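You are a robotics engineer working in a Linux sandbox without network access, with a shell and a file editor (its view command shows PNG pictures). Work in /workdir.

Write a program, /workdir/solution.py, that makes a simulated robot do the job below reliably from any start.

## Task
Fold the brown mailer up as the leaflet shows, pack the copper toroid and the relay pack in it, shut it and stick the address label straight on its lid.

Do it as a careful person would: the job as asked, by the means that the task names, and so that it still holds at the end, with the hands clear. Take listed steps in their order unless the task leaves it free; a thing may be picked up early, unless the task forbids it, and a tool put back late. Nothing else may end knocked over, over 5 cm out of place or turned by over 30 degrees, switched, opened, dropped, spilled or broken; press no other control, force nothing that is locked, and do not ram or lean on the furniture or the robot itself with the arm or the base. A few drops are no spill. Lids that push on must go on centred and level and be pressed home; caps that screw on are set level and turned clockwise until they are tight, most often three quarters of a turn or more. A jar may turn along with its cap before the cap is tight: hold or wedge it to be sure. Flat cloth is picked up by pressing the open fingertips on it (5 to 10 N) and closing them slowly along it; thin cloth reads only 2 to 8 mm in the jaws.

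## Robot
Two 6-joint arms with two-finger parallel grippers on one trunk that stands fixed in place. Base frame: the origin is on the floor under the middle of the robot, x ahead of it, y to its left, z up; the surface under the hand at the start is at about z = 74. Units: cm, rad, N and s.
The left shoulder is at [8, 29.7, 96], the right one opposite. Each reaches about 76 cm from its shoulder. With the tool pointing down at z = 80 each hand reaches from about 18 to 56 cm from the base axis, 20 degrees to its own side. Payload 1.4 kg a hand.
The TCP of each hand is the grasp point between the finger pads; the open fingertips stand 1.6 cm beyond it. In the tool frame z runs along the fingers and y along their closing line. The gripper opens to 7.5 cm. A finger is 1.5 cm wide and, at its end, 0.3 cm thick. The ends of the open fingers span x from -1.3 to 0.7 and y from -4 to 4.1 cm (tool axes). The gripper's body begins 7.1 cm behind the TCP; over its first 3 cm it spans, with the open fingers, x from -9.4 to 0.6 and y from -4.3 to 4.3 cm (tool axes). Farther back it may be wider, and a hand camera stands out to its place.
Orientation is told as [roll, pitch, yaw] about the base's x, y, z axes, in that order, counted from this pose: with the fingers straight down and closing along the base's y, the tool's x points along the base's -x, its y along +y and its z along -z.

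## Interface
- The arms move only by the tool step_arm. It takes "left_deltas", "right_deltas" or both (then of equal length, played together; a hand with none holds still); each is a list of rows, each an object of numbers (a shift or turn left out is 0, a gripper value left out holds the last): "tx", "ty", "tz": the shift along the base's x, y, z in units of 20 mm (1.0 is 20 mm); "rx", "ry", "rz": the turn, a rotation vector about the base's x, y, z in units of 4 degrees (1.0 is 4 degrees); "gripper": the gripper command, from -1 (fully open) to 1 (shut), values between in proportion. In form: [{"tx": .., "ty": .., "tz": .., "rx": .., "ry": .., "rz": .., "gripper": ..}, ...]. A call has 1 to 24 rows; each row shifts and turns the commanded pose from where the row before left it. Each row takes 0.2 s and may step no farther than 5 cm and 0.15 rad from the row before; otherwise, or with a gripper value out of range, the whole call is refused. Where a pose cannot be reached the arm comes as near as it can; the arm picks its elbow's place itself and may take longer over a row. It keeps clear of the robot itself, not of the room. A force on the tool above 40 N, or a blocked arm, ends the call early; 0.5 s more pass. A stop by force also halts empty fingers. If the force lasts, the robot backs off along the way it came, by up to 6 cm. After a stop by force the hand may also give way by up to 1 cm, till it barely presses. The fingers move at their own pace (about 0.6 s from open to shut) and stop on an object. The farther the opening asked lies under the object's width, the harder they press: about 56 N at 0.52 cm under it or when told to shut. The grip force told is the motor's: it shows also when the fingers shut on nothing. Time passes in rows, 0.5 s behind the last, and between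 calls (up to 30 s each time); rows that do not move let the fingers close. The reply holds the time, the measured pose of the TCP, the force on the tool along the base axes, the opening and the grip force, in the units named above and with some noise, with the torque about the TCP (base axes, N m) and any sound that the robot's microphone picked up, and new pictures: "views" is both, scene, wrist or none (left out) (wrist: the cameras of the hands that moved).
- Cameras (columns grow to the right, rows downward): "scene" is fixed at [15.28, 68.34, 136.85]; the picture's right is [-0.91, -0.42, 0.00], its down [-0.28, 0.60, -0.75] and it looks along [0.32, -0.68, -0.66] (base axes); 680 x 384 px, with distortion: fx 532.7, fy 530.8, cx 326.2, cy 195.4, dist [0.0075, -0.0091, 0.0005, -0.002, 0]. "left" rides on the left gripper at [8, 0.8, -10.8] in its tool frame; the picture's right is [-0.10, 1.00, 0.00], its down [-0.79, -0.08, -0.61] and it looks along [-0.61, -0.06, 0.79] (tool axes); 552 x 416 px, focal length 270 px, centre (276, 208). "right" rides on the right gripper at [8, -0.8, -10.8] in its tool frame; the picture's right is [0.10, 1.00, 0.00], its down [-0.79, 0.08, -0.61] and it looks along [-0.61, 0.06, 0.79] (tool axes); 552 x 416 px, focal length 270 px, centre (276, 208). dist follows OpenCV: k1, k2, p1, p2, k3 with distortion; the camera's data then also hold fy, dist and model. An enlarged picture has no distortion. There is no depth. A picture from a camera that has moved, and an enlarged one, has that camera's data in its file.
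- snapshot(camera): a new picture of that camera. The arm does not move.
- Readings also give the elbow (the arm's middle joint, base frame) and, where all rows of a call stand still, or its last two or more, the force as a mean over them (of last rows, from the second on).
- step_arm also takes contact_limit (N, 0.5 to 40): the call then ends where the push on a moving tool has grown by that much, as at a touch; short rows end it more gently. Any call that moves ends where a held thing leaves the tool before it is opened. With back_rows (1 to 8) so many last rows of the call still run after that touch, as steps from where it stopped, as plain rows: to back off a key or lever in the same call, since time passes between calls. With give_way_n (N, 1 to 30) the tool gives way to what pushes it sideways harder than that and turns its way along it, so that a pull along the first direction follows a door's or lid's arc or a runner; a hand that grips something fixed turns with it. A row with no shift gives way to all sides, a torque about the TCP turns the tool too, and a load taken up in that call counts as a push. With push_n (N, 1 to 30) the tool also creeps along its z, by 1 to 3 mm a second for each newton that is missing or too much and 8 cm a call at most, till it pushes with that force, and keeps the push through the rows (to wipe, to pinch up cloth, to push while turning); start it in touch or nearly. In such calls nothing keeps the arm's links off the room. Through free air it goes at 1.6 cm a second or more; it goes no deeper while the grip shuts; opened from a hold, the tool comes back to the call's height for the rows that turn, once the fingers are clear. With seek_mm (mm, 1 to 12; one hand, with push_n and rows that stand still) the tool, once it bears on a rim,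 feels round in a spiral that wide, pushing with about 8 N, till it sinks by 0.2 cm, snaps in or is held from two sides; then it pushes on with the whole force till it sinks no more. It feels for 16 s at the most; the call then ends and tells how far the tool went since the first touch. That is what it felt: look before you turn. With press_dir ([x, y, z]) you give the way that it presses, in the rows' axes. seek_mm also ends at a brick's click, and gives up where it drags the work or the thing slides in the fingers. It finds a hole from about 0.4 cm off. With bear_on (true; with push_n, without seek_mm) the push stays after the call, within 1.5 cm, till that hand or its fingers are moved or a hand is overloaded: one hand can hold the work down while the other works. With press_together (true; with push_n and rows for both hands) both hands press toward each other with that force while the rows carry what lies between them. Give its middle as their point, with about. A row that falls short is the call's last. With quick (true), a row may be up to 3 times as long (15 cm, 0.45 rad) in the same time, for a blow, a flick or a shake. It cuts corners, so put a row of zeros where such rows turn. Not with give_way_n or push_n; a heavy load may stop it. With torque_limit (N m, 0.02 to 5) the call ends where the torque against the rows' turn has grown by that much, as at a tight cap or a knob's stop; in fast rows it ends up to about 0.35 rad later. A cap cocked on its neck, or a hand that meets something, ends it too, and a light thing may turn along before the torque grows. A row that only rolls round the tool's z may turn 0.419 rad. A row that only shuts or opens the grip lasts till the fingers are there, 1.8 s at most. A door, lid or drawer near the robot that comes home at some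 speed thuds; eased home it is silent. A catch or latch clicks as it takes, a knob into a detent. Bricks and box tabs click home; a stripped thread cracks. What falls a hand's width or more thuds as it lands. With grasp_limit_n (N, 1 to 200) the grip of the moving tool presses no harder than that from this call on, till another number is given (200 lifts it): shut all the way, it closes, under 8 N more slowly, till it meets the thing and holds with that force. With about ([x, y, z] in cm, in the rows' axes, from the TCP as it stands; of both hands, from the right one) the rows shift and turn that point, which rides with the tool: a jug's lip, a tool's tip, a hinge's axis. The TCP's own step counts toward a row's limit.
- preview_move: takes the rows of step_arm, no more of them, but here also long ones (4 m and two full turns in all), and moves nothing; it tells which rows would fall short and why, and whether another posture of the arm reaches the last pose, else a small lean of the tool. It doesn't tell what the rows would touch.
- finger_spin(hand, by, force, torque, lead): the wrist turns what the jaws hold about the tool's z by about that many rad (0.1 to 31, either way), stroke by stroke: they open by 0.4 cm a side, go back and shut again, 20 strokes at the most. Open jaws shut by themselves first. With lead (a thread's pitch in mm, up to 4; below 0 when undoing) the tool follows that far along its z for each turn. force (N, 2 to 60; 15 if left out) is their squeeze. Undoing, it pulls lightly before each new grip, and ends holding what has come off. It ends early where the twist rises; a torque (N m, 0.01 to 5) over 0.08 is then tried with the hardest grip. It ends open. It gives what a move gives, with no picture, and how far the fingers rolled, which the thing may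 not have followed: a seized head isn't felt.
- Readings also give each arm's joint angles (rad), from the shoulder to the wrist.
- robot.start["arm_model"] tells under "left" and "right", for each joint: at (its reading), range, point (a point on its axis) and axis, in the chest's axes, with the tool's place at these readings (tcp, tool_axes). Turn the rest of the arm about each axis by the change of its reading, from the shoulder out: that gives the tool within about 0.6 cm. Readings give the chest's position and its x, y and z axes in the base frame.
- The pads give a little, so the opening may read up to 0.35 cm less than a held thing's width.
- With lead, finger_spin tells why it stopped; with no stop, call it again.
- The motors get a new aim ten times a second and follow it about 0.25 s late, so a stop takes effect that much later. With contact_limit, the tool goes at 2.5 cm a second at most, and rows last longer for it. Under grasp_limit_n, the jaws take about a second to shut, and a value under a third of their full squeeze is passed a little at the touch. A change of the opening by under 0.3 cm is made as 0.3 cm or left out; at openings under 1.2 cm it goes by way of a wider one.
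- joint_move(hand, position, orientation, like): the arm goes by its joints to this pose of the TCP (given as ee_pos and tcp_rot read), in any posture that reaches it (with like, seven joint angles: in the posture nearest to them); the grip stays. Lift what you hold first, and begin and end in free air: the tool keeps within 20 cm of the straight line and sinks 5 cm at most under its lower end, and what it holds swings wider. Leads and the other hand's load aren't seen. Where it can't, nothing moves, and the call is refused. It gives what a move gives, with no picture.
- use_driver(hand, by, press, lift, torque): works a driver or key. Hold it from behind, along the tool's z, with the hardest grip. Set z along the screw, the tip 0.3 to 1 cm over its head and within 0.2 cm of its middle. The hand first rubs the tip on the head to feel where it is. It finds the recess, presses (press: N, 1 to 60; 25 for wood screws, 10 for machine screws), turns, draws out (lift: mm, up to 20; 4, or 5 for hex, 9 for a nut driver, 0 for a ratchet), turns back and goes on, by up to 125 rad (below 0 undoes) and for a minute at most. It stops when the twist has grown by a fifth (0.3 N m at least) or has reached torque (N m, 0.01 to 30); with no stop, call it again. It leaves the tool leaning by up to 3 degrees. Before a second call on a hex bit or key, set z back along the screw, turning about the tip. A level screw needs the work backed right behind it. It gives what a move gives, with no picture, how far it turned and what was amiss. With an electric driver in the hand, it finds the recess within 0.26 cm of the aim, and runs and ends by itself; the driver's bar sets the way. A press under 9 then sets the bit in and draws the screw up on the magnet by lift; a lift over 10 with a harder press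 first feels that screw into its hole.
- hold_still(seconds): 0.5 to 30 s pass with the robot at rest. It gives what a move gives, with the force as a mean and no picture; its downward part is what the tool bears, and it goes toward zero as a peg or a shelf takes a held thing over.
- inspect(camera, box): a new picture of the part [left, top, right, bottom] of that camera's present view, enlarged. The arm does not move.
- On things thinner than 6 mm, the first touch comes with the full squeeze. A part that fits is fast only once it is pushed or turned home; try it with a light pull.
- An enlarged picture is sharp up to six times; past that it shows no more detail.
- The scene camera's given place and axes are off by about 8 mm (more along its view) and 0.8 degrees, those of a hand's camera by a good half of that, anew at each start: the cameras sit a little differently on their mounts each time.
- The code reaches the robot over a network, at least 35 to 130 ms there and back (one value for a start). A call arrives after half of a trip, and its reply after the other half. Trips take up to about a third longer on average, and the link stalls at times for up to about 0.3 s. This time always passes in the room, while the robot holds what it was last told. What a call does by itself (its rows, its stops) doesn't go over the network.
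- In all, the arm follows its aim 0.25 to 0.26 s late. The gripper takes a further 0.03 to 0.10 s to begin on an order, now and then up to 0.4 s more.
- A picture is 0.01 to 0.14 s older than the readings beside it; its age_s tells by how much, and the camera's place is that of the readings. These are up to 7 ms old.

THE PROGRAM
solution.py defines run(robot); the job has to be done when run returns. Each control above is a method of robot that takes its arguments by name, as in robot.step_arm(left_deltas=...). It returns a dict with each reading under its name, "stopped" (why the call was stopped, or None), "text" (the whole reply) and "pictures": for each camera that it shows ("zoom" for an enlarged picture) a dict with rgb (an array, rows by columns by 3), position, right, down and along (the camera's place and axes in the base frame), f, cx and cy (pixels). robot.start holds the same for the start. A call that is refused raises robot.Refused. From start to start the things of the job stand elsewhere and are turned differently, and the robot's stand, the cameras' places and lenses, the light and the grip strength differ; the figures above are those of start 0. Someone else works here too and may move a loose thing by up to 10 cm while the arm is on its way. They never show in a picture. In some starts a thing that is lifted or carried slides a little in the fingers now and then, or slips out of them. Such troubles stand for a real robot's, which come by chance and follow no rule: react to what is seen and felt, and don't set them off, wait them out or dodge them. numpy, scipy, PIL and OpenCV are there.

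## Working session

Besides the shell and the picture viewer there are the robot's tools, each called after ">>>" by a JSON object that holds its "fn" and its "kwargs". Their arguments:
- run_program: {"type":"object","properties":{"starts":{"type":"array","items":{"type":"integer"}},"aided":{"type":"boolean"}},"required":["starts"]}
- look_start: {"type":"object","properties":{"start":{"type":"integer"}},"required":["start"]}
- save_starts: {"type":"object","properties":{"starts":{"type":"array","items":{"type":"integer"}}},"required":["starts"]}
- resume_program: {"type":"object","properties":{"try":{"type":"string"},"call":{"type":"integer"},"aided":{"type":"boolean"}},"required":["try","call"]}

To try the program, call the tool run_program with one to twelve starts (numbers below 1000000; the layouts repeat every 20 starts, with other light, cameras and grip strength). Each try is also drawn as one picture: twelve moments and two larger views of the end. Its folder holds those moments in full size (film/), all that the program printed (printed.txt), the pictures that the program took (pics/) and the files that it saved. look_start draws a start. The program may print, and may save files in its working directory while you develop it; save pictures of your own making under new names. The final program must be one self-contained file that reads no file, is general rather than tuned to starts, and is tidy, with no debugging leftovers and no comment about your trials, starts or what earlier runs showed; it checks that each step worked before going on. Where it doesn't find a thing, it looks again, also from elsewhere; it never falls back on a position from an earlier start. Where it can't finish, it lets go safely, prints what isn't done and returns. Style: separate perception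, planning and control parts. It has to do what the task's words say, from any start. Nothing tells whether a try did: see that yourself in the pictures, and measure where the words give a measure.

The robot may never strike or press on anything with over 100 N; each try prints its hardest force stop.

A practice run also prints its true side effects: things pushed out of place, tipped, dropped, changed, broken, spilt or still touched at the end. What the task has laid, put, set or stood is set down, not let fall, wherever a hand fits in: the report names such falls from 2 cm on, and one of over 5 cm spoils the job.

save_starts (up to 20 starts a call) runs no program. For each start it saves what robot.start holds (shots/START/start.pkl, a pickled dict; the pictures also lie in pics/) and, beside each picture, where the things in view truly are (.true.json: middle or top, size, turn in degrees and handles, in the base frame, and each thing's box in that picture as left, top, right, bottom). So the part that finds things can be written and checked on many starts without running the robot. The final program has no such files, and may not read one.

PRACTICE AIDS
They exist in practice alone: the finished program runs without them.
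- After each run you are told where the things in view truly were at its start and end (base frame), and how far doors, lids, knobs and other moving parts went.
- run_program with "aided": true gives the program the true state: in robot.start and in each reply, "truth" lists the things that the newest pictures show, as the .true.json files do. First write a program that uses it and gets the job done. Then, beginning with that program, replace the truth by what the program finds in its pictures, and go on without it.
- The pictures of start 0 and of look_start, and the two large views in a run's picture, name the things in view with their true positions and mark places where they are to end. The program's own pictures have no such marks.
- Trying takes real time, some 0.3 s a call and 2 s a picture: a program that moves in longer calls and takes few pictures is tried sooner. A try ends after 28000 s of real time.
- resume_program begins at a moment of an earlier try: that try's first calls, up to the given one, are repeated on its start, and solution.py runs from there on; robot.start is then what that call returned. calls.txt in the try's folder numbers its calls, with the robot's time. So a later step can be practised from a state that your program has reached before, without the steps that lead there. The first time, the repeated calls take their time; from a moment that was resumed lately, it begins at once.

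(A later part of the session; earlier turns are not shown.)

```bash
cd /workdir && wc -l src/*.py exp/dev.py exp/skills.py
```

```text
  165 src/00_head.py
   91 src/10_mailer.py
  272 src/20_belief.py
  136 src/30_reach.py
   83 src/32_routes.py
  244 src/35_strokes.py
  286 src/36_pushes.py
  192 src/40_control.py
  321 src/50_folding.py
   75 exp/dev.py
   36 exp/skills.py
 1901 total
```

```bash
cd /workdir && cat src/36_pushes.py
```

```text
def _finger_surface():
    """Points over the finger on the tool's +y side, with the jaws shut."""
    points = []
    for back in np.r_[np.arange(0, 3, 0.25), np.arange(3, 7.3, 0.5)]:
        low, high, thickness = finger_section(back)
        points += [(x, y, TIP - back) for x in np.linspace(low, high, 3 + int(2 * (high - low))) for y in (0, thickness)]
    return np.array(points)


FINGER_SURFACE = _finger_surface()


def leaning(side, back, camera):
    """Tool axes with the wrist so many degrees toward the mailer's right and toward its front."""
    return aimed(Z + X * math.tan(rad(side)) - Y * math.tan(rad(back)), camera)


class Stage:
    """A moment of a push: hinge angles (degrees), the fingertip's spot on the panel, the tool's axes, the force,
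    how far the finger stays off the panel, and the opening."""

    def __init__(self, angles, spot, axes, force=0.0, off=0.0, width=0.0):
        self.angles, self.spot, self.axes, self.force, self.off, self.width = angles, vec(*spot), axes, force, off, width

    def toward(self, other, share):
        mix = lambda a, b: a + (b - a) * share
        return Stage({name: mix(angle, other.angles[name]) for name, angle in self.angles.items()},
                     mix(self.spot, other.spot), blend(pose(rotation=self.axes), pose(rotation=other.axes), share)[:3, :3],
                     mix(self.force, other.force), mix(self.off, other.off), mix(self.width, other.width))


class Push:
    """Turns panels by pushing on the outside of one of them with a finger, while the other hand holds the mailer."""

    GAIN, CORRECTIONS = 1.2, 2  # N for each cm that the finger trails, and how often that is made up at a stage

    def __init__(self, hand, panel, angles, stages, returns, holds, finger=0, touched=(), reach_in=4.5):
        """`returns` are the stages on the way back; `finger` picks one of the open fingers by its side of the tool;
        `touched` are further panels that the fingers may touch; `holds` gives the other hand's choices for a frame."""
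        self.hand, self.panel, self.rest, self.stages, self.returns = hand, panel, angles, stages, returns
        self.holds, self.finger, self.touched, self.hold, self.reach_in = holds, finger, [panel, *touched], None, reach_in

    def tip(self, stage):
        return vec(0, self.finger * stage.width / 2, TIP)

    def angles(self, stage):
        return {**self.rest, **{name: rad(angle) for name, angle in stage.angles.items()}}

    def normal(self, stage):
        return panel_poses(self.angles(stage))[self.panel][:3, 2]

    def step(self, stage, more=np.zeros(3)):
        """The step at which the finger lies against the panel, by its tip or by its face."""
        panel = panel_poses(self.angles(stage))[self.panel]
        tool = placed(stage.axes, apply(panel, vec(*stage.spot, 0)), self.tip(stage))
        sides = [self.finger] if stage.width else (-1, 1)
        surface = np.vstack([(FINGER_SURFACE + Y * stage.width / 2) * [1, side, 1] for side in sides])
        local = apply(inv(panel) @ tool, surface)
        through = np.where(inside_polygon(PANELS[self.panel][3], local), local[:, 2], -np.inf)
        first = np.argmax(through)
        return Step(pose(-panel[:3, 2] * (through[first] + stage.off)) @ tool, stage.width,
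                    panel[:3, :3] @ self.force(stage) + more, surface[first])

    def force(self, stage):
        """The finger's force, in the axes of the flat blank."""
        return stage.force * Z

    def between(self, a, b, stride=0.9):
        """The stages after a up to b, one for each row."""
        stages = (a, a.toward(b, 0.5), b)
        tools = [self.step(stage).target for stage in stages]
        tips = [apply(tool, self.tip(stage)) for tool, stage in zip(tools, stages)]
        count = math.ceil(max(np.linalg.norm(np.diff(tips, axis=0), axis=1).sum() / stride, gap(tools[0], tools[2])[1] / 0.07, 1))
        return [a.toward(b, (i + 1) / count) for i in range(count)]

    def drawn_back(self, stage, share=1.0):
        return self.step(stage).target @ pose(-Z * self.reach_in * share)

    def fits(self, room, frame, _):
        """Whether both hands have room with the mailer in this frame; chooses the holding hand's pose."""
        stages = self.stages[:1] + [a.toward(b, share) for a, b in zip(self.stages, self.stages[1:]) for share in (0.5, 1)]
        stroke = [self.step(stage) for stage in stages]
        ends = [Step(self.drawn_back(stage), stage.width) for stage in (self.stages[0], self.returns[-1])]
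        if not room.allows(self.hand, [step.within(frame) for step in stroke + ends], None):
            return False
        states = [self.angles(stage) for stage in stages]
        others = [name for name in PANEL_NAMES if name not in self.touched]
        for state, step in zip(states, stroke):
            postures = room.postures(self.hand, frame @ step.target, step.width)
            if (card_gap(postures, standing_card(frame, [state], self.touched), slice(None)) < 0.2
                    or card_gap(postures, standing_card(frame, [state], others), slice(FINGER_BALLS, None)) < 0.3):
                return False
        if self.holds is None:
            return True
        self.hold = choose_hold(room, OTHER[self.hand], frame, self.holds(frame), stroke + ends,
                                states + [self.angles(self.returns[-1])])
        return self.hold is not None


class Swing(Push):
    """Turns a panel that is gripped by its faces; the stages give the tool's axes in the flat blank."""

    def step(self, stage, more=None):
        panel = panel_poses(self.angles(stage))[self.panel]
        return Step(panel @ placed(stage.axes, vec(*stage.spot, CARD / 2), (0, 0, TIP)), stage.width)


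def pressing(hand, points):
    return lambda frame: presses(hand, points, frame)


def among(holds):
    return lambda _: holds


def card_gap(postures, card, balls):
    """Least distance from some of a hand's balls to these points of card."""
    return (cKDTree(card).query(postures.centres[balls])[0] - postures.radii[balls]).min() if len(card) else np.inf


def back_wall_pushes(angles, start, end, hands=HANDS):
    """The ways to lift the back wall over by the side edge of the tuck."""
    for lean, back in ((48, 20), (48, 35), (48, 45)):
        for hand in hands:
            s = SIDES[hand]
            stage = lambda wall, force, off=0.0: Stage(
                {"back": wall, "lid": 9 * force, "tuck": 2 * force}, (5.6 * s, 21),
                leaning(s * lean, np.interp(wall, [20, 80], [back, 0]), -Y), force, off)
            stages = [stage(start, 0, 0 if start < 20 else 1.5)]
            stages += [stage(wall, 0.9) for wall in np.linspace(start + 12, end, math.ceil((end - start) / 30))]
            anchors = [(-7 * s, -2), (-7.8 * s, -3)] if start < 20 else [(-u * s, -2.5) for u in (12, 13.5, 16.5)]
            yield Push(hand, "tuck", angles, stages, [stage(0.56 * end, 0, 0.8)], pressing(OTHER[hand], anchors))


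def wall_creases(angles):
    """The ways to press the raised back wall as far over as it goes, so that it will stay upright."""
    for lean, back, u in ((52, -14, 0), (58, -14, 0), (52, -20, 2)):
        for hand, s in SIDES.items():
            stage = lambda wall, force, off=0.0: Stage({"back": wall, "lid": 3 * force}, (u * s, 13.2),
                                                       leaning(s * lean, np.interp(wall, [75, 105, 145], [back, 0, 8]), -Y), force, off)
            stages = [stage(deg(angles["back"]), 0, 1.5), stage(105, 0.6), stage(130, 1.2), stage(143, 3.5)]
            yield Push(hand, "lid", angles, stages, [stage(110, 0), stage(84, 0, 1)],
                       pressing(OTHER[hand], [(-u * s, -2.5) for u in (12, 13.5, 16.5)]), touched=["tuck"])


def back_ear_pushes(side, angles, end=152):
    """The ways to sweep an ear of the back wall round until it nearly lies on that wall."""
    name, s = side + " back ear", SIDES[side]
    start = deg(angles[name])
    for lean, back, turn in ((55, 46, 100), (53, 40, 90)):
        axes = leaning(s * lean, back, s * heading(rad(-s * turn)))
        stage = lambda ear, force, off=0.0: Stage({name: ear, "back": np.interp(ear, [60, 150], [91, 72])},
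                                                  (11.6 * s, HALF_WIDTH + np.interp(ear, [0, 156], [2.4, 1.9])), axes, force, off)
        stages = [stage(start, 0, 1.6)] + [stage(ear, np.interp(ear, [30, 90], [2.2, 1.5]))
                                           for ear in np.linspace(start + 25, end, math.ceil((end - start) / 32))]
        yield Push(side, name, {**angles, "front": rad(89)}, stages, [stage(120, 0), stage(88, 0, 0.7)],
                   among(front_grips(OTHER[side], angles)))


def front_ear_swings(side, angles):
    """The ways to grip an ear of the front wall from above and turn it round."""
    name, s = side + " front ear", SIDES[side]
    for end, slant, start in ((160, 0, 20), (156, 8, 24), (160, 0, 32)):
        axes = aimed(-Y - s * X * math.tan(rad(slant)), -s * X)
        stage = lambda ear, width=0: Stage({name: ear}, (11.5 * s, -7.1), axes, 0, 0, width)
        start = max(start, deg(angles[name]))
        yield Swing(side, name, angles, [stage(start, 5), stage(start), stage(90), stage(end)], [stage(94), stage(94, 2.5)],
                    pressing(OTHER[side], [(-u * s, v) for u, v in ((5, 0), (12, 0), (13.5, -2.5))]), touched=["front"])


def roll_pushes(side, angles):
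    """The ways to raise a side wall and curl its strip over the ears, ending with a finger on either side of it."""
    s = SIDES[side]
    names = [side + part for part in (" outer", " top", " inner")]
    for back in (31, 36, 25):
        def stage(wall, top, inner, reach, lean, force, width=0.0):
            return Stage(dict(zip(names, (wall, top, inner))), (s * (15.11 + reach), np.interp(wall, [15, 70], [-2.5, 0])),
                         leaning(s * lean, np.interp(wall, [20, 90], [5, back]), -Y), force, 0, width)
        stages = [stage(5, 4, 3, 4.4, 52, 0), stage(15, 12, 6, 4.2, 48, 0.7), stage(40, 22, 10, 3.6, 32, 0.7),
                  stage(65, 22, 10, 3.6, 15, 0.7), stage(88, 24, 10, 3.6, 5, 0.8), stage(92, 48, 12, 3.6, 0, 1.6, 3.0),
                  stage(91, 76, 12, 3.8, 0, 1.6, 5.8), stage(90, 96, 20, 4.0, 0, 1.6, 5.2),
                  stage(90, 96, 48, 4.2, 0, 1.6, 3.8), stage(90, 90, 70, 4.2, 0, 1.6, 2.4)]
        yield Push(side, names[2], {**angles, "front": rad(89)}, stages, stages[-1:], among(front_grips(OTHER[side], angles)), s,
                   names[:2] + [side + " front ear", side + " back ear"])


def across(side, slant):
    """Tool axes for gripping a panel by its faces, with the wrist toward the blank's back and so far to one side."""
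    return aimed(Y * math.cos(rad(slant)) + SIDES[side] * X * math.sin(rad(slant)), SIDES[side] * X - Y)


def tuck_grips(hand, angles, then):
    """Holds on the flat tuck's side edge, which take the lid from some hinge angles to others."""
    flats = [placed(across(hand, slant), vec(5.6 * SIDES[hand], 20.8, CARD / 2), (0, 0, TIP)) for slant in (79, 85)]
    return [Grip(panel_poses(then)["tuck"] @ flat, ("tuck",), panel_poses(angles)["tuck"] @ flat, 1, 3.4) for flat in flats]


def leaned(angles, lean):
    """The hinge angles once the lid has been taken to a slope in degrees, with the back wall giving its share."""
    wall = angles["back"] + 0.35 * (rad(lean) - slope(angles, "lid"))
    return {**angles, "back": wall, "lid": rad(lean) - wall}


def swing(hand, name, angles, spot, axes, course, holds):
    """Grips a panel and takes it through a course of slopes for the lid and angles for itself; the last is its rest."""
    def stage(state, width=0):
        lid = leaned(angles, state[0])
        return Stage({"back": deg(lid["back"]), "lid": deg(lid["lid"]), name: state[1]}, spot, axes, 0, 0, width)
    return Swing(hand, name, angles, [stage(course[0], 5.5)] + [stage(state) for state in course[:-1]],
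                 [stage(course[-1]), stage(course[-1], 2.5)], among(holds), touched=["lid", "tuck", hand + " wing"])


def wing_swings(side, angles):
    """The ways to crease a wing while the other hand holds the lid upright."""
    name = side + " wing"
    for end in (149, 144, 138):
        course = [(88, angle) for angle in (deg(angles[name]), 75, end, 92)]
        for slant in (35, 32):
            yield swing(side, name, angles, (11.7 * SIDES[side], 15.3), across(side, slant), course,
                        tuck_grips(OTHER[side], angles, leaned(angles, 88)))


def tuck_swings(angles):
    """The ways to crease the tuck, while the other hand tilts the mailer back to bring the turn within the wrist's range."""
    for tilt in (20, 24, 28, 32):
        for slant in (60, 50, 72):
            for hand, s in SIDES.items():
                stage = lambda tuck, share, width=0: Stage({"tilt": tilt * share, "lid": -4 * share, "tuck": tuck}, (5.7 * s, 21.1),
                                                           across(hand, slant), 0, 0, width)
                start, grips = deg(angles["tuck"]), [FrontGrip(OTHER[hand], angles, 2.6, low, 3.7, 3.2) for low in (59, 55)]
                yield Swing(hand, "tuck", angles, [stage(start, 0, 5), stage(start, 0), stage(max(start, 45), 0.7), stage(109, 1)],
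                            [stage(75, 0.5), stage(60, 0), stage(60, 0, 2)], among(grips),
                            touched=["lid", hand + " wing"], reach_in=3.6)


def lid_presses(hand, frame, spot, force):
    """Ways to press on the level lid."""
    return presses(hand, [spot], frame, HEIGHT + CARD, force, ("lid", "tuck", "left wing", "right wing"))


class Backstop:
    """A finger behind the top of the back wall, for the mailer to lean on."""

    width, touched = 0.0, ("back", "lid", "left wing", "right wing")

    def __init__(self, axes, along):
        self.tool = placed(axes, vec(along, HALF_WIDTH - 0.2, HEIGHT - 1.2), tip_corner(axes, -Y))
        self.force, self.approach = -Y * 0.01, pose(vec(0, 1.8, 3)) @ self.tool

    def taking(self):
        return [Step(pose(vec(0, y, z)) @ self.tool) for y, z in ((1.8, 2), (1.8, 1), (1.7, 0), (1.1, 0), (0.5, 0), (0, 0))]

    def loosening(self):
        return []

    def leaving(self):
        return [Step(pose(vec(0, y, z)) @ self.tool) for y, z in ((0.7, 0), (1.4, 0.5), (1.5, 2), (1.5, 3))]


class Lead(Push):
    """A push on the tuck that also draws the lid along."""

    GAIN, CORRECTIONS = 0.5, 0

    def force(self, stage):
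        tuck, length = rad(stage.angles["tuck"]), PANELS["tuck"][1][1] - PANELS["lid"][1][1]
        rest = deg(self.rest["lid"])
        moment = np.clip(np.interp(rest, [0, 30], [1.1, 0.4]) * (stage.angles["lid"] - rest), 0, 14)
        lever = stage.spot[1] - PANELS["tuck"][1][1] + length * math.cos(tuck)
        drag = (moment - stage.force * lever) / (length * math.sin(tuck))
        return vec(0, np.clip(drag, -0.6 * stage.force, 0.6 * stage.force), stage.force)


def tuck_leads(angles):
    """The ways to lead the creased tuck in behind the front wall."""
    lid, tuck = deg(angles["lid"]), deg(angles["tuck"])
    for lean, back, turn in ((45, 35, 45), (52, 28, 45), (52, 28, 0)):
        for hand, s in SIDES.items():
            def stage(state, force, off=0.0):
                axes = leaning(s * lean, np.interp(sum(state), [90, 150], [5, back]), s * heading(rad(-s * turn)))
                return Stage(dict(zip(("lid", "tuck"), state)), (0, 21.5), axes, force, off)
            stages = [stage((lid, tuck), 0, 1.5), stage((lid + 4, tuck + 12), 1.3), stage((lid + 10, 90), 3.2)]
            stages += [stage(((lid + 10) * (1 - k) + 50 * k, angle), force) for k, angle, force in ((0.3, 104, 4.5), (0.65, 110, 5.2), (1, 110, 5.5))]
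            stages += [stage((60, 110), 5.5), stage((72, 106), 4.5)]
            stops = [Backstop(leaning(-s * side, behind, -Y), 0) for behind in (-9, -5) for side in (45, 54, 60)]
            yield Lead(hand, "tuck", angles, stages, [stage((72, 100), 0, 1)], among(stops), touched=["front", "lid"])
```

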